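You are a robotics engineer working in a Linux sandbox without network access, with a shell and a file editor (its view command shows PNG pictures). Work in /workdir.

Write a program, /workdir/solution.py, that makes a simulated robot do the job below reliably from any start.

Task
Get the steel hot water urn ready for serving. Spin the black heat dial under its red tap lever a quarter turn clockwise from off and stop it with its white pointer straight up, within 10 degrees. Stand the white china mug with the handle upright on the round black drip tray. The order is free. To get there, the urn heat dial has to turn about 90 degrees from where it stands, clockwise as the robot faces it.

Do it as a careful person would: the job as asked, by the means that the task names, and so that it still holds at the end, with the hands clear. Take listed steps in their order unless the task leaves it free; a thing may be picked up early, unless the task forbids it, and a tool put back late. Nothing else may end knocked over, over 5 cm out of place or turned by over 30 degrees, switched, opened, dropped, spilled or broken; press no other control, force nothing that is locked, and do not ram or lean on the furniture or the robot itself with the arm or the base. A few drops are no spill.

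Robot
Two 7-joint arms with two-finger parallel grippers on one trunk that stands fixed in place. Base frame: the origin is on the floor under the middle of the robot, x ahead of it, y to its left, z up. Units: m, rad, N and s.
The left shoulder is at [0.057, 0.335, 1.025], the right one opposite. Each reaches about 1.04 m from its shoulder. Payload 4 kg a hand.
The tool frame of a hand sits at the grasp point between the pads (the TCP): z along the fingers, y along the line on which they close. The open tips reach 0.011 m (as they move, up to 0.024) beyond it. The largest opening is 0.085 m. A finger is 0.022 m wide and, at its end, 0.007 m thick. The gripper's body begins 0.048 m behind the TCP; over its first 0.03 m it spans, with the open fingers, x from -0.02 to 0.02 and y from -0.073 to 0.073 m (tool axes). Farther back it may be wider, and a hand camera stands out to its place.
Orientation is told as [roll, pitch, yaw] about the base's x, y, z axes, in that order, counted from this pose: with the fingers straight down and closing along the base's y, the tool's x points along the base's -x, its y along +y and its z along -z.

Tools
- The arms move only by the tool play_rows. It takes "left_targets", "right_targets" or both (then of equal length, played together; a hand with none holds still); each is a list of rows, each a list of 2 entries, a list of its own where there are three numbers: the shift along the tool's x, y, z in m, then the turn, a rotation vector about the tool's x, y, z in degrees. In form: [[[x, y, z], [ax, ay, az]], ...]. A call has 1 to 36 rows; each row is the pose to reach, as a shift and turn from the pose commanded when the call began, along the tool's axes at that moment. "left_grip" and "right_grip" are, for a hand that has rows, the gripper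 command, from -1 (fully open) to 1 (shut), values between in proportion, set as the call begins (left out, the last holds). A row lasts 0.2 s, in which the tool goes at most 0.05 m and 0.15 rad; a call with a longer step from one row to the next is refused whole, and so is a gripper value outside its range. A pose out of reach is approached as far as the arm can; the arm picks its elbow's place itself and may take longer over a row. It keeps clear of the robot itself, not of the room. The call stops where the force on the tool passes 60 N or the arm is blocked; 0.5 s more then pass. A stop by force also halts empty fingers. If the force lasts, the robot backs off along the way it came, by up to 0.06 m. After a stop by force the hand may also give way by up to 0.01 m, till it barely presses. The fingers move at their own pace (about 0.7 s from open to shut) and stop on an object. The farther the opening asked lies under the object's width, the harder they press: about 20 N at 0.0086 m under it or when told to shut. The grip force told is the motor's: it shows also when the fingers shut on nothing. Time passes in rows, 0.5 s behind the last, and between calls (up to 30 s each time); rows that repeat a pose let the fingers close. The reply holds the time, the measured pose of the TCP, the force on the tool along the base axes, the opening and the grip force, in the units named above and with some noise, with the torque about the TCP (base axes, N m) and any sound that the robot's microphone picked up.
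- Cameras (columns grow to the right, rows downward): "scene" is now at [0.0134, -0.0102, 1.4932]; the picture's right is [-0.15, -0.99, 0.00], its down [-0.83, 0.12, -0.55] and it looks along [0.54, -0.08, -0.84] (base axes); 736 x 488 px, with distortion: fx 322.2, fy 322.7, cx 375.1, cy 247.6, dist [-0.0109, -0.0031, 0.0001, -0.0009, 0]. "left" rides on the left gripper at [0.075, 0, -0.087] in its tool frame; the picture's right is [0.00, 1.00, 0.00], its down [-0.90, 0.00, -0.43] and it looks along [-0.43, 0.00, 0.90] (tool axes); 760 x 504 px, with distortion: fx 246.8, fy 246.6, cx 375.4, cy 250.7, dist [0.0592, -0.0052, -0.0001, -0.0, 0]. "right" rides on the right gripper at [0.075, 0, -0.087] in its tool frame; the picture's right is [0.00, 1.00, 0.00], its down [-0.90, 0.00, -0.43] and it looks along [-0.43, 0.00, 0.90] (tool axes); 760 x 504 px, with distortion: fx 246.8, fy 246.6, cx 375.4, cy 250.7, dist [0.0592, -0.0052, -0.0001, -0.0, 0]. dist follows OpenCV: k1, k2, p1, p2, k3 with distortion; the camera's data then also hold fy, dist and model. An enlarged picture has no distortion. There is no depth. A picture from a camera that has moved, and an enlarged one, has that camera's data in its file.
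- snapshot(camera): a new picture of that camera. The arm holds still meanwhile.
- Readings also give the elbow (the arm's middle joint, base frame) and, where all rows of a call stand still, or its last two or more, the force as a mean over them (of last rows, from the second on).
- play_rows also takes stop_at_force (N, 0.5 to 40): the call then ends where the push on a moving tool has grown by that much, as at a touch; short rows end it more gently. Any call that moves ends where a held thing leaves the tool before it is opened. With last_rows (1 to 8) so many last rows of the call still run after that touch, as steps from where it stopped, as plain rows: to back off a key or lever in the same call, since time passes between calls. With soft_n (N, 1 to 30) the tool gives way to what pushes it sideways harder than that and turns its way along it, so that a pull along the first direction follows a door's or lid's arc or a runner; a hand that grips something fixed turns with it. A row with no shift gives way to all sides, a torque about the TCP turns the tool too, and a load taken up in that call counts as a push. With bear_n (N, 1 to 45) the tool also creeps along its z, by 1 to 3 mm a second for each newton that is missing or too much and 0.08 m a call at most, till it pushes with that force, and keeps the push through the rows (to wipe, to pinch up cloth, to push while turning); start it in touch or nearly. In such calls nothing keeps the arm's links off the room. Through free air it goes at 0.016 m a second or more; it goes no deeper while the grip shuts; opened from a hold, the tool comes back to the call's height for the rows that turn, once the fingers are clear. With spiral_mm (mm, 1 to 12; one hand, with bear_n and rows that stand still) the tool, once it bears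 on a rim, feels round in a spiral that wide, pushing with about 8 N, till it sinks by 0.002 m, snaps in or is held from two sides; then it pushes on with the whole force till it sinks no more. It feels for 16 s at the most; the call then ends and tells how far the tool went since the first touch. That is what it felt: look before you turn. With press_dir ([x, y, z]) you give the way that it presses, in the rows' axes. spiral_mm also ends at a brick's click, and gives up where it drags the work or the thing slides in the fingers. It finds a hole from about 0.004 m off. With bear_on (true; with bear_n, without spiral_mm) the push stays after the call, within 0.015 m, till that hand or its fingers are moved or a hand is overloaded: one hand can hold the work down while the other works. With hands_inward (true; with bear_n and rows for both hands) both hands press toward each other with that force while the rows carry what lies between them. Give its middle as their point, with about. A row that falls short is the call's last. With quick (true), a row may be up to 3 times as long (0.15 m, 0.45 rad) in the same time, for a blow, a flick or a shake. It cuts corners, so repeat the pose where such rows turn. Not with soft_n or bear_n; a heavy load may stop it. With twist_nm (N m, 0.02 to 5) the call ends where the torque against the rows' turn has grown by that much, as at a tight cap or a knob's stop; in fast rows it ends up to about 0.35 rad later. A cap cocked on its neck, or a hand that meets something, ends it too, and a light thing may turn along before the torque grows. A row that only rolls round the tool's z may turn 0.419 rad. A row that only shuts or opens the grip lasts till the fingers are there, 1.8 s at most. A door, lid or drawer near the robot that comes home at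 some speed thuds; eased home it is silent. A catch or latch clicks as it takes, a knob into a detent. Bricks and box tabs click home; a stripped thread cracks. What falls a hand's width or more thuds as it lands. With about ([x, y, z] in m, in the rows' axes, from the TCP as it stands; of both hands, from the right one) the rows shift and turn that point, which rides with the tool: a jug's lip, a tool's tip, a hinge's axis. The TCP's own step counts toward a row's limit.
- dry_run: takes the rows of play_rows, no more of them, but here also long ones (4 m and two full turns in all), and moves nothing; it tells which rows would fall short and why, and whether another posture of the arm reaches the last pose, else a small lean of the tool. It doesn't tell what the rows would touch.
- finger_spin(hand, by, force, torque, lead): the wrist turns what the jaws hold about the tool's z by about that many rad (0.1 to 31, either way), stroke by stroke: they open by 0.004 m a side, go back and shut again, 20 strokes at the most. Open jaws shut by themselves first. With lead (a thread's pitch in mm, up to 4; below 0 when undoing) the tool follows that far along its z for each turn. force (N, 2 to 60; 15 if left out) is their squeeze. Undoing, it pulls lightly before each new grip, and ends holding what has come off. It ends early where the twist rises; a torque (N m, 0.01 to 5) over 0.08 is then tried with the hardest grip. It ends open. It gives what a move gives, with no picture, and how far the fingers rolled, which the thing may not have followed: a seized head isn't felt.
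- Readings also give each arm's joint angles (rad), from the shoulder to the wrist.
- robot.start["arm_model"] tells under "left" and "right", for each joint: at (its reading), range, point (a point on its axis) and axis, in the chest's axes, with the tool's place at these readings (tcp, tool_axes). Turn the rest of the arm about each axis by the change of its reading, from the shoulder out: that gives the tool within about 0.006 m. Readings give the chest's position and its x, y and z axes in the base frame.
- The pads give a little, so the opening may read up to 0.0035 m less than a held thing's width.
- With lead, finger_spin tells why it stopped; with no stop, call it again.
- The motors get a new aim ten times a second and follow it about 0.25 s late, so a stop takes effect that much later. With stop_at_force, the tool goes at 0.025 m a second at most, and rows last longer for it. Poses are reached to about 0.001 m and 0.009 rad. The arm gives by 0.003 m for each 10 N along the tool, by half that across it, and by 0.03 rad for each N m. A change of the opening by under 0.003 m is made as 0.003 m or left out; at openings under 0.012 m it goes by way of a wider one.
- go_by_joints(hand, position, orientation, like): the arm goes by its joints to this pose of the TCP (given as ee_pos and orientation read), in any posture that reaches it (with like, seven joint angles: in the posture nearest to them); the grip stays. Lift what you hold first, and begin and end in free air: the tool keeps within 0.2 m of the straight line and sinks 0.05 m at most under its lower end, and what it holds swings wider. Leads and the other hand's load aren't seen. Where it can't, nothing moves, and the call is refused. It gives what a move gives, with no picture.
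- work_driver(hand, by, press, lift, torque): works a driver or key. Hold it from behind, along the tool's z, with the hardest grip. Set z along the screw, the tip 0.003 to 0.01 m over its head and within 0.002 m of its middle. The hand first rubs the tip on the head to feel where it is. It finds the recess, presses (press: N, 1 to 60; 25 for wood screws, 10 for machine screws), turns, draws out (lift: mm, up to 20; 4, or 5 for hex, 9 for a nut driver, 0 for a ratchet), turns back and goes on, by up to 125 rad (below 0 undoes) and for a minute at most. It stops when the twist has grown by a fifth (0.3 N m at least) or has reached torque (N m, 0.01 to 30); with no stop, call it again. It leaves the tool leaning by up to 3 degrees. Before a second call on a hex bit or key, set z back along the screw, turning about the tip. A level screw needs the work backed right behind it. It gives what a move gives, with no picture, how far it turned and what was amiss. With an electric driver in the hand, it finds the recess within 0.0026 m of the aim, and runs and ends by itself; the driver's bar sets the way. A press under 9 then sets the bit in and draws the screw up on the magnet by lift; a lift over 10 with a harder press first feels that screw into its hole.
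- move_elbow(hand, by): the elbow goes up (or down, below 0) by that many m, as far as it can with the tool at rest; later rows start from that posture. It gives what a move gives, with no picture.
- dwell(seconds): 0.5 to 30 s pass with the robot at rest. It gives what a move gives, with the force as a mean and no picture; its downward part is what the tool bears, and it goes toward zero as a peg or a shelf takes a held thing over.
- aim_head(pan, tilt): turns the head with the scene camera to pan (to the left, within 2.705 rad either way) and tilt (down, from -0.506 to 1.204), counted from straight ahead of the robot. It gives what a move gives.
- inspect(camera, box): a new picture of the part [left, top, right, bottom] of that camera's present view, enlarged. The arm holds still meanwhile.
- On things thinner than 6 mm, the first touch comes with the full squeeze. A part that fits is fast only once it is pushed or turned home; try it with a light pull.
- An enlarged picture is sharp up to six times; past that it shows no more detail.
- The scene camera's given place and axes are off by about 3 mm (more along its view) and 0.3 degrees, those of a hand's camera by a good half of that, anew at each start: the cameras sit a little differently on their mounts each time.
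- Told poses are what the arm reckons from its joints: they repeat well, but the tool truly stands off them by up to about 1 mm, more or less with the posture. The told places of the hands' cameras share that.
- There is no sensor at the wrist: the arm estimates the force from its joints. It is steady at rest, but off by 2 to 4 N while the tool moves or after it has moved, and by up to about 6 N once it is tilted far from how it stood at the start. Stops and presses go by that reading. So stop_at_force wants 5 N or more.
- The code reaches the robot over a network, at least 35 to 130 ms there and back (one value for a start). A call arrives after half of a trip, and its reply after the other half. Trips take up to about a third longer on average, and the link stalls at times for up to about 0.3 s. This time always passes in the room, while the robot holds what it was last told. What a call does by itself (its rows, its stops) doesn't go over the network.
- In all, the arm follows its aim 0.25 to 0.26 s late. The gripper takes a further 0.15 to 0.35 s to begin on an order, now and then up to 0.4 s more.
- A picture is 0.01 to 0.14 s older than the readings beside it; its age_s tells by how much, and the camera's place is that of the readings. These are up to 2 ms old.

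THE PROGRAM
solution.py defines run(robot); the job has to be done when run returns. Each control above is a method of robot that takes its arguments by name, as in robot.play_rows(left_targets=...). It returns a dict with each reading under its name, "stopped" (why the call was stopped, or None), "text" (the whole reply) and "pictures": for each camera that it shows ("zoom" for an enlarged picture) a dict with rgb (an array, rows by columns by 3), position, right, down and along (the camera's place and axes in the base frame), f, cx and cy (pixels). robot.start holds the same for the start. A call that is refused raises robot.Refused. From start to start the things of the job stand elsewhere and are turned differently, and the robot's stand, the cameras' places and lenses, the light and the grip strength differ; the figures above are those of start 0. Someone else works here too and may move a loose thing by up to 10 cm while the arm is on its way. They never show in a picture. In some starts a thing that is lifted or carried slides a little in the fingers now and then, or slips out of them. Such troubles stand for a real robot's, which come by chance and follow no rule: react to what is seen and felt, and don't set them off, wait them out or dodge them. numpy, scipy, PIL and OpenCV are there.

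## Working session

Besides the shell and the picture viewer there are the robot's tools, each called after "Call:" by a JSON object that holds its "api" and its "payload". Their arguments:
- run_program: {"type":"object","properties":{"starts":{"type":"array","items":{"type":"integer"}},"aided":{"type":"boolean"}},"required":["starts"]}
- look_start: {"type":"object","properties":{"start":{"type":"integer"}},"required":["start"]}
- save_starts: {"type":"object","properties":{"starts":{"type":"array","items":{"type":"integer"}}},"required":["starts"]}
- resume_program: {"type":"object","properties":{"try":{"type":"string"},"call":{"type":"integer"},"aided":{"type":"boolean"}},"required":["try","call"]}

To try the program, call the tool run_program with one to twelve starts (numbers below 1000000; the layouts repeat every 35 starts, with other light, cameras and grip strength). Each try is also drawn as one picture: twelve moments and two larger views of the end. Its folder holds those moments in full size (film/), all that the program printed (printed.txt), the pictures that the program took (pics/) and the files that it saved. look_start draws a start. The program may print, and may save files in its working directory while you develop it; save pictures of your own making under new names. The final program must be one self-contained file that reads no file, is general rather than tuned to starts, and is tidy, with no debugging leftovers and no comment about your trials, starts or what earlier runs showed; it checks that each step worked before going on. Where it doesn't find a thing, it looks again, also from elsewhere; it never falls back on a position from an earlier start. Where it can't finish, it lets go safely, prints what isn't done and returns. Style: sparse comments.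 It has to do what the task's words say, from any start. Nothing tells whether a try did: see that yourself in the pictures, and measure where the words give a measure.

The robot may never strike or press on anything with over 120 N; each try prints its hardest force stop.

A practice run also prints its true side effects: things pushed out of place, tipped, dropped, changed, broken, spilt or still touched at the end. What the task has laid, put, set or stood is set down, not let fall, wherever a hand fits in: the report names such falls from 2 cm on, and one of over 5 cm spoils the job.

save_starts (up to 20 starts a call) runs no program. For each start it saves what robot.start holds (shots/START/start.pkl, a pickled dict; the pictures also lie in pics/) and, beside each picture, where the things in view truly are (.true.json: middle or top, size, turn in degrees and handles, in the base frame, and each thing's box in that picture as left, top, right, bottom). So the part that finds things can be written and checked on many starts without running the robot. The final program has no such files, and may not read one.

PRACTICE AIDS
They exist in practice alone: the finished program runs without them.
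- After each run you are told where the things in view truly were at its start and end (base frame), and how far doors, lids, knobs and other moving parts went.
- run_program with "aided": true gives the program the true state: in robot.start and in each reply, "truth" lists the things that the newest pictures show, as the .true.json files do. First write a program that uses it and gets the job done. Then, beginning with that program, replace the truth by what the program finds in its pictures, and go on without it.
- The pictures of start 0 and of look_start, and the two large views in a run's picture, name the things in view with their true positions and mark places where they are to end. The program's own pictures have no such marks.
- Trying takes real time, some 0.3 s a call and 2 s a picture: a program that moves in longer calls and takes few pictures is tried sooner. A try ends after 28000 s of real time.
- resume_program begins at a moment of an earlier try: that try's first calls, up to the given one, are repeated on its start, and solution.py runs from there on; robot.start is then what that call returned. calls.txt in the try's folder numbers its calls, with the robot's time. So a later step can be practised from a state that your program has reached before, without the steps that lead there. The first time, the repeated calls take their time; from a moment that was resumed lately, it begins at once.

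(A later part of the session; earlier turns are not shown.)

```bash
cd /workdir && ls && wc -l src/* dev/* && cat src/a_head.py src/b_see.py src/c_arm.py
```

```text
dev
pics
runs
shots
solution.py
src
start0
summ.py
    105 src/a_head.py
     26 src/b_see.py
     95 src/c_arm.py
    170 src/d_body.py
    361 src/e_job.py
      0 dev/__pycache__
     55 dev/aid1.py
     20 dev/cam.py
     79 dev/exp1.py
     39 dev/kin.py
     24 dev/t1.py
     30 dev/t2.py
     16 dev/t3.py
     18 dev/t4.py
   1038 totalwc: dev/__pycache__: Is a directory
```

```bash
cd /workdir && cat src/d_body.py src/e_job.py
```

```text
# ---------------------------------------------------------------- moving the robot

class Body:
    """Moves and looks, with what is known of the table's things."""

    def __init__(self, robot):
        self.robot, self.now = robot, robot.start
        self.arms = {hand: Arm(robot.start, hand) for hand in HANDS}
        self.head = Picture(robot.start["pictures"]["scene"])
        self.urn = self.tray = self.mug = None
        self.out = set()

    def pose(self, hand):
        turn = Rotation.from_euler("xyz", self.now[hand + "_orientation"]).as_matrix()
        return np.array(self.now[hand + "_ee_pos"]), turn @ TOOL_DOWN

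    def joints(self, hand):
        return np.array(self.now[hand + "_joint angles"])

    def opening(self, hand):
        return self.now[hand + "_width"]

    def obstacles(self, mug=True):
        base = self.urn.foot[2]
        middles = self.urn.at(URN_PARTS[:, :3] * FLAT)[:, :2]
        parts = [MAST, *np.c_[middles, URN_PARTS[:, 2], URN_PARTS[:, 3:] + base]]
        if self.tray is not None:
            parts.append([*self.tray[:2], TRAY_RADIUS, base, base + TRAY_HEIGHT])
        if mug and self.mug is not None:
            rim, handle = self.mug
            if handle is None:
                parts.append([*rim[:2], HANDLE_REACH, base, rim[2]])
            else:
                parts += [[*rim[:2], MUG_RADIUS, base, rim[2]], [*(rim + 0.06 * heading(handle))[:2], 0.02, base, rim[2]]]
        return np.array(parts)

    def clearance(self, hand, joints, opening=FULL_OPEN, mug=True, tips=True):
        balls = self.arms[hand].balls(joints, opening, tips)
        other = HANDS[1 - HANDS.index(hand)]
        far = self.arms[other].balls(self.joints(other), FULL_OPEN)
        far = np.vstack([far, [[*(self.arms[other].shoulder - UP * down), 0.05] for down in (0.07, 0.14, 0.21)]])
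        apart = np.linalg.norm(balls[:, None, :3] - far[:, :3], axis=2) - balls[:, 3:] - far[:, 3]
        return min(gap_to(balls, self.urn.foot[2], self.obstacles(mug)), apart.min() - 0.02)

    def follow(self, hand, joints, poses, slack=0.3, gap=0.01, **shape):
        """The posture in which the arm ends after these poses, or None if one is awkward or too tight."""
        arm = self.arms[hand]
        for pose in poses:
            joints = None if joints is None else arm.solve(pose, joints)
            if joints is None or arm.slack(joints) < slack or self.clearance(hand, joints, **shape) < gap:
                return None
        return joints

    def play(self, hand, rows, opening=None, **options):
        if opening is not None:
            options[hand + "_grip"] = float(np.clip(1 - 2 * opening / FULL_OPEN, -1, 1))
        self.now = self.robot.play_rows(**{hand + "_targets": rows}, **options)
        return self.now["stopped"]

    def grip(self, hand, opening):
        self.play(hand, [STILL] * 6, opening)

    def trace(self, hand, poses, **options):
        """Runs through the poses and settles; gives the reason if the robot stopped early."""
        poses = poses + poses[-1:] * 2
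        for first in range(0, len(poses), 36):
            position, axes = self.pose(hand)
            rows = [[(axes.T @ (p - position)).tolist(), (turn_of(axes.T @ a) / DEG).tolist()]
                    for p, a in poses[first:first + 36]]
            if self.play(hand, rows, **options):
                return self.now["stopped"]
        return None

    def off(self, hand, goal):
        position, axes = self.pose(hand)
        return max(norm(goal[0] - position), 0.15 * norm(turn_of(axes.T @ goal[1])))

    def move(self, hand, goal, step=0.03, within=0.003, **options):
        """A straight move through free air."""
        for _ in range(3):
            stopped = self.trace(hand, between(self.pose(hand), goal, step), **options)
            if stopped:
                raise Trouble(f"the {hand} hand was stopped: {stopped}")
            if self.off(hand, goal) < within:
                return
        if self.off(hand, goal) > 0.006:
            raise Trouble(f"the {hand} hand does not reach its goal")

    def feel(self, hand, goal, force, step=0.003):
        """A slow straight move that ends at a touch; tells whether there was one."""
        return bool(self.trace(hand, between(self.pose(hand), goal, step), stop_at_force=force))

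    def swing(self, hand, joints):
        pose = self.arms[hand].chain(joints)[0]
        angles = Rotation.from_matrix(pose[1] @ TOOL_DOWN).as_euler("xyz")
        self.now = self.robot.go_by_joints(hand=hand, position=pose[0].tolist(), orientation=angles.tolist(),
                                           like=joints.tolist())
        if self.now["stopped"] or self.off(hand, pose) > 0.02:
            raise Trouble(f"the {hand} arm did not get to its posture: {self.now['stopped']}")

    def tuck_for(self, hand, joints):
        """The drawn-in posture from which the arm gets to and from these joint angles most freely."""
        arm = self.arms[hand]
        direction = azimuth(arm.chain(joints)[1][5] - arm.shoulder)
        options = [arm.tucked(arm.outward * np.clip(arm.outward * direction + aside, -0.7, 1.4))
                   for aside in (0, -0.3, 0.3, -0.6, 0.6)]
        gaps = [min(self.clearance(hand, q) for q in np.linspace(tuck, joints, 16)) for tuck in options]
        best = int(np.argmax(np.minimum(gaps, 0.035)))
        return options[best], gaps[best]

    def reach_out(self, hand, pose):
        """From the side of the trunk, round at short radius, then out to the pose."""
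        joints = self.arms[hand].posture(pose)
        tuck, gap = (None, 0) if joints is None else self.tuck_for(hand, joints)
        if gap < 0.015:
            raise Trouble(f"no free way for the {hand} arm")
        self.swing(hand, tuck)
        self.out.add(hand)
        self.swing(hand, joints)

    def park(self, hand):
        """Draws the hand in, then swings it to the side of the trunk, out of the head's view."""
        arm = self.arms[hand]
        if hand in self.out:
            self.swing(hand, self.tuck_for(hand, self.joints(hand))[0])
            self.out.remove(hand)
        position, axes = self.pose(hand)
        away = (position - arm.shoulder) * FLAT
        if norm(away) > 0.32:
            inside = arm.shoulder * FLAT + 0.3 * unit(away) + UP * max(position[2], arm.shoulder[2])
            self.trace(hand, between((position, axes), (inside, axes)))
        side = arm.tucked(1.4 * arm.outward, np.copysign(1.5, self.joints(hand)[6]))
        if self.off(hand, arm.chain(side)[0]) > 0.02:
            self.swing(hand, side)

    def picture(self, camera):
        self.now = self.robot.snapshot(camera=camera)
        picture = Picture(self.now["pictures"][camera])
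        if camera == "scene":
            self.head = picture
        return picture

    def view(self, camera):
        """The camera as it stands now, without a new picture."""
        if camera == "scene":
            return self.head
        hand = Picture(self.robot.start["pictures"][camera])
        start = Rotation.from_euler("xyz", self.robot.start[camera + "_orientation"]).as_matrix() @ TOOL_DOWN
        position, axes = self.pose(camera)
        hand.position, hand.axes = position + axes @ HAND_CAMERA, hand.axes @ start @ axes.T
        return hand

    def close_up(self, camera, point, radius):
        """An enlarged picture of a ball round the point."""
        view = self.view(camera)
        pixels = view.project(point + radius * np.vstack([view.axes, -view.axes]))
        size = np.array(view.rgb.shape[1::-1])
        low = np.clip(np.nanmin(pixels, 0), 0, size - 40)
        high = np.clip(np.nanmax(pixels, 0), low + 40, size)
        self.now = self.robot.inspect(camera=camera, box=[int(v) for v in (*low, *high)])
        return Picture(self.now["pictures"]["zoom"])

    def aim(self, pan, tilt):
        self.now = self.robot.aim_head(pan=float(np.clip(pan, -2.6, 2.6)), tilt=float(np.clip(tilt, -0.4, 1.2)))
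        return self.picture("scene")

    def look_at(self, point):
        line = point - self.head.position
        return self.aim(azimuth(line), np.arctan2(-line[2], norm(line[:2])))

# ---------------------------------------------------------------- the dial

class DialJob:
    def __init__(self, body):
        self.body, self.angle, self.engaged = body, None, None

    def pose(self, grip, roll=0.0, back=0.0):
        """The hand on the knob, rolled clockwise about the dial's axis and drawn back along its fingers."""
        urn = self.body.urn
        axes = spin(heading(urn.yaw) * (grip.roll + roll)) @ facing(urn.yaw - grip.lean, grip.pitch)
        return urn.at(KNOB) - axes[:, 2] * (0.0135 + 0.006 * abs(grip.lean) + back), axes

    def stand_off(self, grip, aside=0.0):
        position, axes = self.pose(grip, STROKE / 2, 0.08)
        return position + UP * 0.015 + self.body.urn.axes[1] * aside, axes

    def plan(self, hands):
        """The most frontal grip that the arm can roll through a stroke clear of tap, tray and mug."""
        body, ranked = self.body, []
        balls, things, floor = hand_balls(0.046, tips=False), body.obstacles(), body.urn.foot[2] + TRAY_HEIGHT
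        for lean, pitch, roll in product((0, 7, -7, 12, -12, 17, -17, 22, -22), range(14, 31, 4), range(-35, 6, 10)):
            grip = DialGrip(None, lean * DEG, pitch * DEG, roll * DEG)
            gap = min(gap_to(placed(balls, self.pose(grip, part * STROKE)), floor, things) for part in (0, 0.5, 1))
            if gap > 0.007:
                ranked.append((0.0006 * abs(lean) + 0.00005 * abs(roll + 15) - min(gap, 0.016), lean, pitch, roll))
        for slack in (0.45, 0.3, 0.15):
            for (_, lean, pitch, roll), hand in product(sorted(ranked), hands):
                grip = DialGrip(hand, lean * DEG, pitch * DEG, roll * DEG)
                if body.arms[hand].posture(self.pose(grip)) is None:
                    continue
                way = [self.stand_off(grip, 0.035), self.stand_off(grip, -0.035), self.pose(grip, back=0.04),
                       self.pose(grip), self.pose(grip, STROKE / 2), self.pose(grip, STROKE)]
                joints = body.arms[hand].posture(way[0])
                if body.follow(hand, joints, way, slack, 0.005, opening=0.046, tips=False) is not None:
                    return grip
        raise Trouble("no arm gets at the dial")

    def locate(self, grip):
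        """Triangulates the pointer, and from it the knob."""
        body, hand, pictures = self.body, grip.hand, []
        for aside, lift in ((0.035, 0), (-0.035, 0), (0, 0.02), (0.02, -0.01)):
            goal = raised(self.stand_off(grip, aside), lift)
            if body.off(hand, goal) > 0.01:
                body.move(hand, goal)
            pictures.append(body.close_up(hand, body.urn.at(KNOB), 0.055))
            found = find_knob(pictures, body.urn)
            if found is not None:
                knob, self.angle = found
                yaw = azimuth(body.urn.foot - knob + self.head_error(knob))
                body.urn = Urn(knob - KNOB @ Urn(knob, yaw).axes, yaw)
                return
        raise Trouble("the dial's pointer is not to be seen")

    def head_error(self, knob):
        return knob - self.body.urn.at(KNOB)

    def read(self, hand):
        """The pointer's angle, clockwise from straight up."""
        self.angle = pointer_angle(self.body.close_up(hand, self.body.urn.at(KNOB), 0.035), self.body.urn)
        return self.angle

    def take(self, grip):
        """Shuts on the knob and lets the arm's give tell where its middle is."""
        body, hand = self.body, grip.hand
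        before, axes = body.pose(hand)
        body.grip(hand, KNOB_WIDTH - 0.008)
        if abs(body.opening(hand) - KNOB_WIDTH) > 0.0055:
            raise Trouble("the fingers missed the knob")
        aside = 0.0
        for _ in range(3):
            give = float((body.pose(hand)[0] - before) @ axes[:, 1]) - aside
            if abs(give) < 0.001:
                break
            aside += give
            body.play(hand, [[[0.0, give, 0.0], STILL[1]]] * 3)
        body.urn = body.urn._replace(foot=body.urn.foot + body.urn.axes[1] * (body.urn.axes[1] @ axes[:, 1]) * aside)

    def stroke(self, grip, turn, opening):
        body, hand = self.body, grip.hand
        start = 0.0 if turn > 0 else STROKE
        if self.engaged is None:
            body.move(hand, self.pose(grip, start, 0.035), within=0.0015, opening=opening)
            self.engaged = grip
            touched = body.feel(hand, self.pose(grip, start), 8, step=0.004)
            if touched and body.off(hand, self.pose(grip, start)) > 0.005:
                raise Trouble("the fingers met something before the knob")
        else:
            body.trace(hand, between(body.pose(hand), self.pose(grip, start), angle=0.05))
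        self.take(grip)
        position, axes = body.pose(hand)
        about = axes.T @ heading(body.urn.yaw) * turn / DEG
        count = int(abs(turn) / 0.05) + 1
        rows = [[STILL[0], (about * min(k / count, 1)).tolist()] for k in range(1, count + 4)]
        body.play(hand, rows, about=(axes.T @ (body.urn.at(KNOB) - position)).tolist())
        body.grip(hand, opening)

    def withdraw(self):
        grip, self.engaged = self.engaged, None
        if grip is not None:
            body, hand = self.body, grip.hand
            if body.opening(hand) < KNOB_WIDTH + 0.008:
                body.grip(hand, KNOB_WIDTH + 0.014)
            position, axes = body.pose(hand)
            body.move(hand, (position - axes[:, 2] * 0.04, axes), step=0.015)
            body.move(hand, self.stand_off(grip))

    def run(self):
        body = self.body
        grip = self.plan(HANDS)
        hand = grip.hand
        body.reach_out(hand, self.stand_off(grip, 0.035))
        self.locate(grip)
        grip = self.plan([hand])
        opening = KNOB_WIDTH + (0.016 if abs(grip.lean) < 10 * DEG else 0.011)
        for _ in range(9):
            if abs(self.angle) > 3 * DEG:
                self.stroke(grip, -self.angle / np.ceil(abs(self.angle) / STROKE - 0.05), opening)
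                if self.read(hand) is not None and abs(self.angle) > 3 * DEG:
                    continue
            self.withdraw()
            if self.read(hand) is None:
                self.locate(grip)
            if abs(self.angle) < 4 * DEG:
                return
        raise Trouble("the dial does not follow the fingers")

    def let_go(self):
        self.withdraw()


# ---------------------------------------------------------------- the mug

class MugJob:
    OPENING = 0.042

    def __init__(self, body):
        self.body, self.hand, self.holding, self.tried = body, None, False, []

    def axes(self, grip):
        return facing(grip.yaw, np.pi / 2 - grip.tilt)

    def pose(self, grip, rim):
        """The hand with the mug's wall between its fingers, one of them inside."""
        axes = self.axes(grip)
        wall = rim + axes[:, 1] * grip.side * (MUG_RADIUS - MUG_WALL / 2)
        return wall - UP * 0.015 * np.cos(grip.tilt) - axes[:, 2] * 0.009, axes

    def hover(self, grip, rim):
        """The hand above the mug, with its camera looking down into it."""
        axes = self.axes(grip)
        return rim + UP * 0.11 - heading(grip.yaw) * 0.1 * grip.tilt, axes

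    def goal(self):
        return self.body.tray + UP * MUG_HEIGHT

    def carry_way(self, start, goal, offset):
        """Poses from start to goal that keep the mug's rim (at offset in the tool frame) away from the urn."""
        foot, way = self.body.urn.foot, []
        least = min(0.235, *(norm((pose[0] + pose[1] @ offset - foot)[:2]) for pose in (start, goal)))
        for position, axes in between(start, goal, 0.02):
            away = (position + axes @ offset - foot) * FLAT
            way.append((position + unit(away) * max(0, least - norm(away)), axes))
        return way

    def landing(self, hand, joints, start, offset, slack):
        """The pose over the tray that the arm reaches with the least fuss, or None."""
        body, shoulder = self.body, self.body.arms[hand].shoulder
        rim = start[0] + start[1] @ offset
        radial = wrap(azimuth(self.goal() - shoulder) - azimuth(start[1][:, 0] + start[1][:, 2]))
        for turn in sorted(radial + np.arange(-90, 91, 15) * DEG, key=lambda t: abs(t - radial) + 0.5 * abs(t)):
            axes = spin(UP * turn) @ start[1]
            goal = self.goal() - axes @ offset, axes
            if body.arms[hand].posture(goal) is None:
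                continue
            way = self.carry_way(raised(start, self.goal()[2] - rim[2]), goal, offset)[::2] + [goal, raised(goal, 0.09)]
            if body.follow(hand, joints, way, slack, 0.012, opening=self.OPENING, mug=False) is not None:
                return goal
        return None

    def plan(self, hands, from_here=False):
        """A pinch of the rim, away from the handle, with which one arm gets the mug to the tray."""
        body, ranked = self.body, []
        rim, handle = body.mug
        for hand, turn, tilt, side in product(hands, range(-90, 91, 15), (5, 15, 25, 35), (1, -1)):
            grip = MugGrip(hand, azimuth(rim - body.arms[hand].shoulder) + turn * DEG, tilt * DEG, side)
            spot = azimuth(self.axes(grip)[:, 1] * side)
            apart = np.pi if handle is None else abs(wrap(spot - handle))
            if apart > 60 * DEG:
                again = sum(abs(wrap(spot - earlier)) < 40 * DEG for earlier in self.tried)
                ranked.append((abs(turn) + 1.5 * abs(tilt - 15) + 0.5 * max(0, 110 - apart / DEG) + 100 * again, grip))
        for slack in (0.6, 0.4, 0.2):
            for _, grip in sorted(ranked):
                hand, arm, pose = grip.hand, body.arms[grip.hand], self.pose(grip, rim)
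                joints = arm.posture(pose)
                if joints is None or arm.slack(joints) < slack:
                    continue
                if from_here:
                    joints, way = body.joints(hand), between(body.pose(hand), self.hover(grip, rim), 0.05, 0.2)
                else:
                    joints, way = arm.posture(self.hover(grip, rim)), [self.hover(grip, rim)]
                joints = body.follow(hand, joints, way + [raised(pose, 0.05), pose], min(slack, 0.3), 0.012,
                                     opening=self.OPENING, mug=False)
                if joints is not None and self.landing(hand, joints, pose, pose[1].T @ (rim - pose[0]), slack):
                    return grip
        raise Trouble("no arm gets the mug to the tray")

    def look(self, radius):
        """The mug's rim as the hand's camera sees it, within the radius of where it was."""
        body, hand = self.body, self.hand
        picture = body.picture(hand)
        picture.hide_hand(body.pose(hand), body.opening(hand))
        return picture, find_rim(picture, body.mug.rim, radius)

    def survey(self, grip):
        """Hovers over the mug until it is seen where it was expected."""
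        body, hand = self.body, grip.hand
        for _ in range(5):
            picture, rim = self.look(0.14)
            if rim is None:
                raise Trouble("the hand's camera does not see the mug")
            moved = norm((rim - body.mug.rim)[:2]) > 0.025
            handle = find_handle(picture, rim, body.urn.foot[2])
            body.mug = Mug(rim, body.mug.handle if handle is None and not moved else handle)
            tray = find_tray(picture, body.tray, 0.14, body.mug)
            body.tray = body.tray if tray is None else tray
            grip = self.plan([hand], from_here=True)
            if not moved:
                return grip
            body.move(hand, self.hover(grip, rim))
        raise Trouble("the mug does not stay put")

    def still_there(self, within):
        rim = self.look(0.025)[1]
        if rim is None or norm((rim - self.body.mug.rim)[:2]) > within:
            return False
        self.body.mug = self.body.mug._replace(rim=np.r_[rim[:2], self.body.mug.rim[2]])
        return True

    def pick(self, grip):
        body, hand = self.body, grip.hand
        for _ in range(6):
            grip = self.survey(grip)
            above = raised(self.pose(grip, body.mug.rim), 0.052)
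            if norm(turn_of(above[1].T @ body.pose(hand)[1])) > 0.3:
                body.move(hand, self.hover(grip, body.mug.rim))
            body.move(hand, above, within=0.002, opening=self.OPENING)
            if self.still_there(0.008):
                pose = self.pose(grip, body.mug.rim)
                body.feel(hand, pose, 7, step=0.005)
                arrived = body.off(hand, pose) < 0.005
                if self.still_there(0.008):
                    if arrived:
                        body.grip(hand, 0)
                        self.holding = True
                        if self.held():
                            return
                    self.tried.append(azimuth(pose[1][:, 1] * grip.side))
            self.release()
            body.move(hand, self.hover(grip, body.mug.rim), opening=FULL_OPEN)
        raise Trouble("the fingers do not get hold of the mug")

    def held(self):
        return self.holding and 0.0012 < self.body.opening(self.hand) < 0.016

    def in_hand(self, offset):
        """Where the middle of the rim hangs in the tool frame, and the picture that shows it."""
        body = self.body
        position, axes = body.pose(self.hand)
        body.mug = body.mug._replace(rim=position + axes @ offset)
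        picture, rim = self.look(0.02)
        if rim is not None:
            body.mug = body.mug._replace(rim=rim)
        return axes.T @ (body.mug.rim - position), picture

    def carry(self):
        """Takes the mug, low over the table, to the tray and sets it down; tells whether it got there."""
        body, hand = self.body, self.hand
        position, axes = body.pose(hand)
        offset = axes.T @ (body.mug.rim - position)
        for _ in range(10):
            if not self.held():
                return False
            offset, picture = self.in_hand(offset)
            tray = find_tray(picture, body.tray, 0.14, body.mug)
            body.tray = body.tray if tray is None else tray
            here, rim = body.pose(hand), body.mug.rim
            goal = self.landing(hand, body.joints(hand), here, offset, 0.2)
            if goal is None:
                raise Trouble("the arm does not reach the tray with the mug")
            distance = norm((rim - body.tray)[:2])
            if distance < 0.005 and rim[2] > self.goal()[2] + 0.006:
                if self.lower(goal):
                    return True
                body.trace(hand, between(body.pose(hand), raised(goal, 0.017), 0.01))
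                self.find_tray_again()
                continue
            near = distance < 0.16
            height = (self.goal()[2] if near else body.urn.foot[2] + MUG_HEIGHT) + 0.016
            lifted = raised(here, height - rim[2])
            way = self.carry_way(lifted, raised(goal, height - self.goal()[2]), offset)
            if not near:
                way = [pose for pose in way if norm((pose[0] + pose[1] @ offset - body.tray)[:2]) > 0.135]
            body.trace(hand, between(here, lifted, 0.006) + [lifted] + way)
        raise Trouble("the mug does not get to the tray")

    def find_tray_again(self):
        body = self.body
        for camera in (self.hand, "scene"):
            tray = find_tray(body.picture(camera), body.tray, 0.16, body.mug)
            if tray is not None:
                body.tray = tray
                return
        raise Trouble("the tray is no longer under the mug")

    def lower(self, rest):
        """Lowers the mug until it bears on something, no deeper than a little under the pose of rest."""
        body, hand = self.body, self.hand
        for force in (5, 7, 10):
            if not body.feel(hand, raised(rest, -0.011), force, step=0.0018):
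                return False
            if not self.held() or body.pose(hand)[0][2] < rest[0][2] + 0.004:
                break
        return True

    def release(self):
        """Opens the fingers and draws them straight up out of the mug."""
        body, hand = self.body, self.hand
        if body.opening(hand) < self.OPENING - 0.005:
            body.grip(hand, self.OPENING)
        self.holding = False
        position, axes = body.pose(hand)
        lift = body.urn.foot[2] + TRAY_HEIGHT + MUG_HEIGHT + 0.06 - position[2]
        if lift > 0.005:
            body.move(hand, raised((position, axes), lift), step=0.015, within=0.006)

    def on_tray(self):
        body = self.body
        if body.mug is None or body.tray is None:
            return False
        return norm((body.mug.rim - self.goal())[:2]) < 0.013 and abs(body.mug.rim[2] - self.goal()[2]) < 0.008

    def run(self):
        body = self.body
        grip = self.plan(HANDS)
        self.hand = grip.hand
        body.reach_out(grip.hand, self.hover(grip, body.mug.rim))
        if body.opening(grip.hand) < FULL_OPEN - 0.005:
            body.grip(grip.hand, FULL_OPEN)
        self.pick(grip)
        arrived = self.carry()
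        self.release()
        if not arrived:
            raise Trouble("the mug slipped out of the fingers")

    def let_go(self):
        body, hand = self.body, self.hand
        if hand in body.out:
            if self.held():
                self.lower(raised(body.pose(hand), -0.05))
            self.release()
```

```bash
cd /workdir && cat dev/aid1.py dev/t4.py dev/cam.py
```

```text
# ---- practice stand-ins for the vision code
import pickle
TRUE={}; LOG=[]
def _truth(r):
    for t in r.get('truth') or []: TRUE[t['name']]=t
class Spy:
    def __init__(s,robot): s._r=robot; s.start=robot.start; s.Refused=robot.Refused; _truth(robot.start); s.n=0
    def __getattr__(s,name):
        def call(**k):
            r=getattr(s._r,name)(**k); _truth(r); s.n+=1
            if name in('snapshot','inspect'):
                p=dict(list(r['pictures'].values())[0]); p['rgb']=cv2.imencode('.png',p['rgb'])[1]
                LOG.append(dict(n=s.n,call=name,args=k,pic=p,truth=dict(TRUE),seen=[t['name'] for t in r.get('truth') or []],reply={a:b for a,b in r.items() if a not in('pictures','truth')}))
                print(s.n,name,k,'dial',TRUE['urn heat dial']['now'],'mug',TRUE['mug']['centre'],TRUE['mug']['tilt'],'tray',TRUE['drip tray']['centre'])
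            else:
                h=k.get('hand') or ('left' if 'left_targets' in k else 'right')
                ex=[l[:150] for l in r['text'].split('\n') if not l.startswith(('clock','left_','right_','chest','head','left joints allow','right joints allow'))]
                print(s.n,name,h,r['clock'],len(k.get(h+'_targets',[])),r[h+'_ee_pos'],r[h+'_joint angles'],'F',r[h+'_ft_force'],'w',r[h+'_width'],r[h+'_finger_force'],ex)
            return r
        return call
def t_mug():
    m=TRUE['mug']; y=m['yaw']*DEG
    return Mug(np.array(m['centre'])-0.019*heading(y)+UP*0.0475,y)
def t_tray(): return np.array(TRUE['drip tray']['centre'])+UP*0.0095
def t_urn():
    d=TRUE['urn heat dial']; yaw=azimuth(d['axis']); return Urn(np.array(d['centre'])+heading(yaw)*0.145-UP*0.058,yaw)
Picture.hide_hand=lambda *a:None
def find_knob(p,urn): return (t_urn().at(KNOB),pointer_angle(0,0)) if len(p)>1 else None
def pointer_angle(p,urn): return (TRUE['urn heat dial']['now']-90)*DEG
def find_rim(p,near,rad): return t_mug().rim if norm((t_mug().rim-near)[:2])<rad else None
def find_handle(*a): return t_mug().handle
def find_tray(*a): return t_tray()
def run(robot):
    robot=Spy(robot); b=Body(robot)
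    try:
        for h in HANDS: b.park(h)
        b.picture('scene'); b.look_at(t_urn().at(LEVER))
        b.urn=t_urn(); b.close_up('scene',b.urn.at([0.03,0,0.2]),0.24)
        def table():
            b.close_up('scene',b.urn.at([0.12,0.12,0.03]),0.33); b.mug=t_mug(); b.tray=t_tray()
            b.close_up('scene',b.mug.rim-UP*0.04,0.13)
        table()
        d=DialJob(b); print(d.plan(HANDS)); d.run()
        for h in HANDS: b.park(h)
        m=MugJob(b)
        for _ in range(3):
            table()
            if m.on_tray(): break
            try: print(m.plan(HANDS)); m.run()
            except Trouble as e: print('TROUBLE',e); m.let_go()
            for h in HANDS: b.park(h)
        print('DONE',m.on_tray())
    finally:
        pickle.dump(LOG,open('log.pkl','wb'))
import sys,pickle,json,time; sys.path.insert(0,'.')
import solution as S, numpy as np
from solution import *
np.set_printoptions(precision=3,suppress=True)
class Fake: pass
for s in range(35):
    st=pickle.load(open(f'shots/{s}/start.pkl','rb')); S.TRUE.clear()
    for c in ('scene','left','right'):
        for t in json.load(open(f'shots/{s}/pics/000_{c}.true.json'))['things']: S.TRUE[t['name']]=t
    f=Fake(); f.start=st; b=Body(f); b.now=dict(st)
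    for h in HANDS: b.now[h+'_joint angles']=b.arms[h].tucked(1.4*b.arms[h].outward,1.5)
    b.urn=t_urn(); b.mug=t_mug(); b.tray=t_tray()
    t=time.time(); d=DialJob(b); g=d.plan(HANDS); t1=time.time()-t
    gap=min(gap_to(placed(hand_balls(.046,False),d.pose(g,p*STROKE)),b.urn.foot[2]+TRAY_HEIGHT,b.obstacles()) for p in(0,.5,1))
    q=b.arms[g.hand].posture(d.stand_off(g,.035)); 
    t=time.time(); m=MugJob(b); mg=m.plan(HANDS); t2=time.time()-t
    q2=b.arms[mg.hand].posture(m.hover(mg,b.mug.rim))
    print(s,g.hand,np.degrees(g[1:]),round(gap,4),round(b.tuck_for(g.hand,q)[1],3),'|',mg.hand,np.degrees(mg[1:3]),mg.side,round(b.tuck_for(mg.hand,q2)[1],3),round(t1,2),round(t2,2))
import numpy as np, cv2, json
def load(path):
    c=json.load(open(path.replace('.png','.json')))
    c={k:(np.array(v) if isinstance(v,list) else v) for k,v in c.items()}
    c['rgb']=cv2.imread(path)[:,:,::-1].copy(); return c
def K(c): return np.array([[c['f'],0,c['cx']],[0,c.get('fy',c['f']),c['cy']],[0,0,1.]])
def B(c): return np.array([c['right'],c['down'],c['along']])
def ray(c,uv):
    n=cv2.undistortPoints(np.array(uv,float).reshape(-1,1,2),K(c),np.array(c.get('dist',np.zeros(5)),float)).reshape(-1,2)
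    d=np.c_[n,np.ones(len(n))]@B(c); return (d/np.linalg.norm(d,axis=1,keepdims=True)).squeeze()
def proj(c,P):
    q=(np.array(P,float).reshape(-1,3)-c['position'])@B(c).T
    return cv2.projectPoints(q,np.zeros(3),np.zeros(3),K(c),np.array(c.get('dist',np.zeros(5)),float))[0].reshape(-1,2).squeeze()
def tri(obs):
    A=np.zeros((3,3));b=np.zeros(3)
    for c,uv in obs:
        d=ray(c,uv);M=np.eye(3)-np.outer(d,d);A+=M;b+=M@c['position']
    return np.linalg.solve(A,b)
def onplane(c,uv,p,n):
    d=ray(c,uv); n=np.array(n,float); t=((np.array(p)-c['position'])@n)/(d@n); return c['position']+(d.T*t).T
```

```bash
cd /workdir && cat src/a_head.py src/b_see.py src/c_arm.py
```

```text
"""Set the urn's heat dial with its pointer straight up, then stand the mug on the drip tray."""
from collections import namedtuple
from itertools import product

import cv2
import numpy as np
from scipy import ndimage, optimize
from scipy.spatial.transform import Rotation

UP = np.array([0.0, 0.0, 1.0])
FLAT = np.array([1.0, 1.0, 0.0])
TOOL_DOWN = np.diag([-1.0, 1.0, -1.0])
DEG = np.pi / 180
HANDS = ("right", "left")

# Shapes of the things. Places on the urn are (out, left, up) from the middle of its foot.
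KNOB = np.array([0.146, 0.0, 0.058])
LEVER = np.array([0.179, 0.0, 0.199])
LID_RADIUS, LID_HEIGHT = 0.137, 0.331
KNOB_WIDTH, POINTER_OUT, POINTER_ARM = 0.030, 0.0045, 0.0095
TRAY_RADIUS, TRAY_HEIGHT = 0.053, 0.0185
MUG_RADIUS, MUG_WALL, MUG_HEIGHT, HANDLE_REACH = 0.0405, 0.004, 0.095, 0.078
# Upright cylinders that enclose the urn: out, left, radius, bottom, top.
URN_PARTS = np.array([
    [0.0, 0.0, 0.133, 0.0, 0.33], [0.0, 0.0, 0.14, 0.32, 0.365], [0.0, 0.0, 0.03, 0.36, 0.40],
    [0.0, 0.15, 0.045, 0.26, 0.32], [0.0, -0.15, 0.045, 0.26, 0.32], [0.12, 0.0, 0.036, 0.24, 0.31],
    [0.179, 0.0, 0.0075, 0.124, 0.145], [0.179, 0.0, 0.0125, 0.143, 0.175], [0.179, 0.0, 0.009, 0.175, 0.226],
    [0.16, 0.0, 0.012, 0.148, 0.172], [0.135, 0.0, 0.02, 0.14, 0.18]])
MAST = [-0.02, 0.0, 0.06, 0.0, 1.6]

FULL_OPEN = 0.085
HAND_CAMERA = np.array([0.075, 0.0, -0.087])
STILL = [[0.0, 0.0, 0.0], [0.0, 0.0, 0.0]]
STROKE = 31 * DEG


class Trouble(Exception):
    """A step did not work out."""


# ---------------------------------------------------------------- geometry

def norm(v):
    return float(np.linalg.norm(v))


def unit(v):
    return np.asarray(v, float) / norm(v)


def wrap(angle):
    return (angle + np.pi) % (2 * np.pi) - np.pi


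def azimuth(v):
    return float(np.arctan2(v[1], v[0]))


def heading(yaw):
    yaw = np.asarray(yaw, float)
    return np.stack([np.cos(yaw), np.sin(yaw), np.zeros_like(yaw)], -1)


def spin(vector):
    return cv2.Rodrigues(np.asarray(vector, float))[0]


def turn_of(matrix):
    return Rotation.from_matrix(matrix).as_rotvec()


def facing(yaw, pitch):
    """Tool axes with the fingers along yaw, pitched down, and the camera on top."""
    z = heading(yaw) * np.cos(pitch) - UP * np.sin(pitch)
    x = heading(yaw) * np.sin(pitch) + UP * np.cos(pitch)
    return np.column_stack([x, np.cross(z, x), z])


def between(start, goal, step=0.04, angle=0.08):
    """Evenly spaced poses after start, up to goal."""
    shift, turn = goal[0] - start[0], turn_of(goal[1] @ start[1].T)
    count = int(max(1, np.ceil(norm(shift) / step), np.ceil(norm(turn) / angle)))
    return [(start[0] + shift * s, spin(turn * s) @ start[1]) for s in np.arange(1, count + 1) / count]


def raised(pose, height):
    return pose[0] + UP * height, pose[1]


class Urn(namedtuple("Urn", "foot yaw")):
    """The middle of the urn's foot, and the direction in which the dial's axis runs into it."""

    @property
    def axes(self):
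        return np.array([-heading(self.yaw), heading(self.yaw + np.pi / 2), UP])

    def at(self, local):
        return self.foot + np.asarray(local) @ self.axes


# The middle of the mug's rim, and the direction of its handle (None if unseen).
Mug = namedtuple("Mug", "rim handle")
DialGrip = namedtuple("DialGrip", "hand lean pitch roll")
MugGrip = namedtuple("MugGrip", "hand yaw tilt side")

# ---------------------------------------------------------------- seeing

class Picture:
    def __init__(self, data):
        self.rgb = np.asarray(data["rgb"], np.float32)
        self.position = np.array(data["position"], float)
        self.axes = np.array([data["right"], data["down"], data["along"]], float)
        self.focal = np.array([data["f"], data.get("fy", data["f"])], float)
        self.centre = np.array([data["cx"], data["cy"]], float)
        self.dist = np.array(data.get("dist", np.zeros(5)), float)

    def project(self, points):
        """Pixels of the points; NaN for those far outside the view."""
        local = (points - self.position) @ self.axes.T
        x, y = np.moveaxis(local[..., :2] / np.maximum(local[..., 2:], 1e-4), -1, 0)
        k1, k2, p1, p2, k3 = self.dist
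        r2 = x * x + y * y
        r2 = np.where(r2 < 4, r2, np.nan)
        gain = 1 + r2 * (k1 + r2 * (k2 + r2 * k3))
        bent = [x * gain + 2 * p1 * x * y + p2 * (r2 + 2 * x * x), y * gain + 2 * p2 * x * y + p1 * (r2 + 2 * y * y)]
        return np.stack(bent, -1) * self.focal + self.centre

    def ray(self, pixel):
        flat = ((np.asarray(pixel, float) - self.centre) / self.focal).reshape(1, 1, 2)
        return unit(np.r_[cv2.undistortPoints(flat, np.eye(3), self.dist).ravel(), 1] @ self.axes)

# ---------------------------------------------------------------- arms and clearance

def tip_reach(opening):
    return 0.024 - 0.013 * (opening / FULL_OPEN) ** 2


def hand_balls(opening, tips=True):
    """Balls (x, y, z, radius) in the tool frame that outline the hand."""
    half, tip = opening / 2, tip_reach(opening)
    balls = [(0, 0, z, 0.04) for z in (-0.105, -0.13)] + [(0, 0, z, 0.047) for z in (-0.17, -0.215, -0.26, -0.31)]
    balls += [(0.081, 0, -0.098, 0.015), (0.086, 0, -0.082, 0.001), (0.064, 0, -0.092, 0.001)]
    for s in (-1, 1):
        balls += [(0, s * 0.02, -0.068, 0.02), (0.062, s * 0.024, -0.15, 0.027)]
        balls += [(x, s * 0.0125, z, 0.001) for x, z in ((0.086, -0.082), (0.097, -0.104), (0.064, -0.092))]
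        balls += [(-0.052, s * 0.018, z, 0.001) for z in (-0.087, -0.105, -0.125)]
        for x in (-0.008, 0.008):
            balls += [(x, s * 0.059, tip - 0.089, 0.008), (x, s * (half + 0.025), tip - 0.052, 0.008),
                      (x, s * (half + 0.012), tip - 0.036, 0.008)]
            if tips:
                balls += [(x, s * (half + 0.0035), tip - back, 0.004) for back in (0.004, 0.018)]
    return np.array(balls)


def placed(balls, pose):
    return np.c_[balls[:, :3] @ pose[1].T + pose[0], balls[:, 3]]


def gap_to(balls, floor, cylinders):
    """The least distance from the balls to a level floor and to upright cylinders."""
    aside = np.hypot(balls[:, :1] - cylinders[:, 0], balls[:, 1:2] - cylinders[:, 1]) - cylinders[:, 2]
    above = np.maximum(cylinders[:, 3] - balls[:, 2:3], balls[:, 2:3] - cylinders[:, 4])
    apart = np.hypot(np.maximum(aside, 0), np.maximum(above, 0)) + np.minimum(np.maximum(aside, above), 0)
    return float((np.minimum(apart.min(1), balls[:, 2] - floor) - balls[:, 3]).min())


class Arm:
    """The kinematics of one arm, in the base frame."""

    def __init__(self, start, hand):
        model, chest = start["arm_model"][hand], np.array(start["chest axes"]).T
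        origin = np.array(start["chest position"])
        self.zero = np.array(model["at"])
        self.low, self.high = np.array(model["range"]).T
        self.points = np.array(model["point"]) @ chest.T + origin
        self.axes = np.array([unit(axis) for axis in model["axis"]]) @ chest.T
        self.tool = chest @ model["tcp"] + origin, chest @ np.array(model["tool_axes"]).T
        self.shoulder = self.points[1]
        self.outward = np.sign(self.shoulder[1])
        self.hand_length = norm(self.tool[0] - self.points[5])
        self.reach = norm(self.points[3] - self.points[1]) + norm(self.points[5] - self.points[3])

    def chain(self, joints):
        turn, shift, points, axes = np.eye(3), np.zeros(3), [], []
        for point, axis, angle in zip(self.points, self.axes, joints - self.zero):
            points.append(turn @ point + shift)
            axes.append(turn @ axis)
            turn = turn @ spin(axis * angle)
            shift = points[-1] - turn @ point
        return (turn @ self.tool[0] + shift, turn @ self.tool[1]), np.array(points), np.array(axes)

    def balls(self, joints, opening, tips=True):
        pose, points, _ = self.chain(joints)
        links = np.vstack([np.linspace(points[1], points[3], 8), np.linspace(points[3], points[5], 6)])
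        return np.vstack([np.c_[links, np.full(len(links), 0.05)], placed(hand_balls(opening, tips), pose)])

    def solve(self, pose, joints):
        """Joint angles near the given ones that reach the pose, or None."""
        joints = np.array(joints, float)
        for _ in range(40):
            (position, axes), points, joint_axes = self.chain(joints)
            error = np.r_[pose[0] - position, 0.3 * cv2.Rodrigues(pose[1] @ axes.T)[0].ravel()]
            if norm(error) < 3e-4:
                return joints
            jacobian = np.vstack([np.cross(joint_axes, position - points).T, 0.3 * joint_axes.T])
            step = jacobian.T @ np.linalg.solve(jacobian @ jacobian.T + 1e-4 * np.eye(6), error)
            joints = np.clip(joints + step * min(1, 0.4 / np.abs(step).max()), self.low + 0.05, self.high - 0.05)
        return None

    def slack(self, joints):
        return float(np.minimum(joints - self.low, self.high - joints).min())

    def posture(self, pose):
        """An elbow-up posture that reaches the pose, or None."""
        wrist = pose[0] - pose[1][:, 2] * self.hand_length - self.shoulder
        if norm(wrist) > self.reach:
            return None
        swing = azimuth(wrist) * self.axes[0][2]
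        found = [self.solve(pose, [swing, 0.9, 0, 1.6, 0, bend, 0]) for bend in (0.8, -1.0)]
        found = [q for q in found if q is not None and abs(q[2]) < 1.0]
        return min(found, key=lambda q: abs(q[4]) + abs(q[2]) + 0.3 * abs(q[6]), default=None)

    def tucked(self, direction, roll=0.0):
        """The hand drawn in close to the shoulder, fingers down."""
        return np.array([direction * self.axes[0][2], -0.05, 0, 1.95, 0, 1.24, roll])
```

```bash
cd /workdir && cat shots/0/pics/000_scene.true.json; cat shots/0/pics/000_scene.json; ls runs runs/007_start18 pics | head -60
```

```text
{"time_s": 0.0, "things": [{"name": "urn heat dial", "centre": [0.771, -0.02, 0.768], "handles": [[0.768, -0.021, 0.768]], "moves": "turns", "axis": [0.94, 0.34, 0.0], "pivot": [0.78, -0.016, 0.768], "now": 0.0, "shut_open": [0.0, 180.0], "box": [340, 171, 350, 179]}, {"name": "mug", "centre": [0.664, 0.295, 0.757], "size": [0.116, 0.078, 0.095], "yaw": -137.0, "tilt": 0, "foot_top_z": [0.71, 0.805], "handles": [[0.625, 0.259, 0.765]], "box": [219, 191, 255, 231]}, {"name": "urn drip grid", "top": [0.628, 0.009, 0.728], "size": [0.072, 0.072], "yaw": 160.0}, {"name": "urn tap lever", "centre": [0.739, -0.031, 0.908], "handles": [[0.739, -0.031, 0.92]], "moves": "turns", "axis": [0.34, -0.94, 0.0], "pivot": [0.739, -0.031, 0.882], "now": 0.0, "shut_open": [0.0, 60.0], "box": [342, 136, 350, 154]}, {"name": "drip tray", "centre": [0.622, 0.014, 0.719], "size": [0.108, 0.105, 0.019], "yaw": -135.0, "tilt": 0, "foot_top_z": [0.71, 0.729], "box": [321, 208, 357, 238]}, {"name": "urn cord", "centre": [0.794, -0.245, 0.618], "corners": [[0.724, -0.375, 0.576], [0.854, -0.094, 0.74], [0.854, -0.094, 0.74], [0.724, -0.375, 0.576]], "top_z": 0.74, "box": [365, 161, 447, 218]}, {"name":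 "urn lid", "centre": [0.907, 0.03, 1.071], "size": [0.274, 0.274, 0.074], "yaw": -70.0, "tilt": 0, "foot_top_z": [1.034, 1.108], "handles": [[0.907, 0.03, 1.1]], "box": [261, 36, 364, 94]}, {"name": "urn plug", "centre": [0.734, -0.38, 0.62], "size": [0.036, 0.04, 0.043], "yaw": -135.0, "tilt": 90, "foot_top_z": [0.6, 0.64], "box": [442, 197, 455, 212]}]}{"position": [0.0134, -0.0102, 1.4932], "right": [-0.1458, -0.9893, 0.0], "down": [-0.828, 0.122, -0.5473], "along": [0.5415, -0.0798, -0.8369], "f": 322.2, "cx": 375.1, "cy": 247.6, "fy": 322.7, "dist": [-0.0109, -0.0031, 0.0001, -0.0009, 0], "model": "radial", "age_s": 0.115}pics:
a.png
b.png
m0.png
m12.png
m16.png
m4.png
m8.png

runs:
003_start0
004_start0
005_start0
005_start1
006_start18
007_start18

runs/007_start18:
calls.txt
film
film.png
pics
printed.txt
solution.py
```

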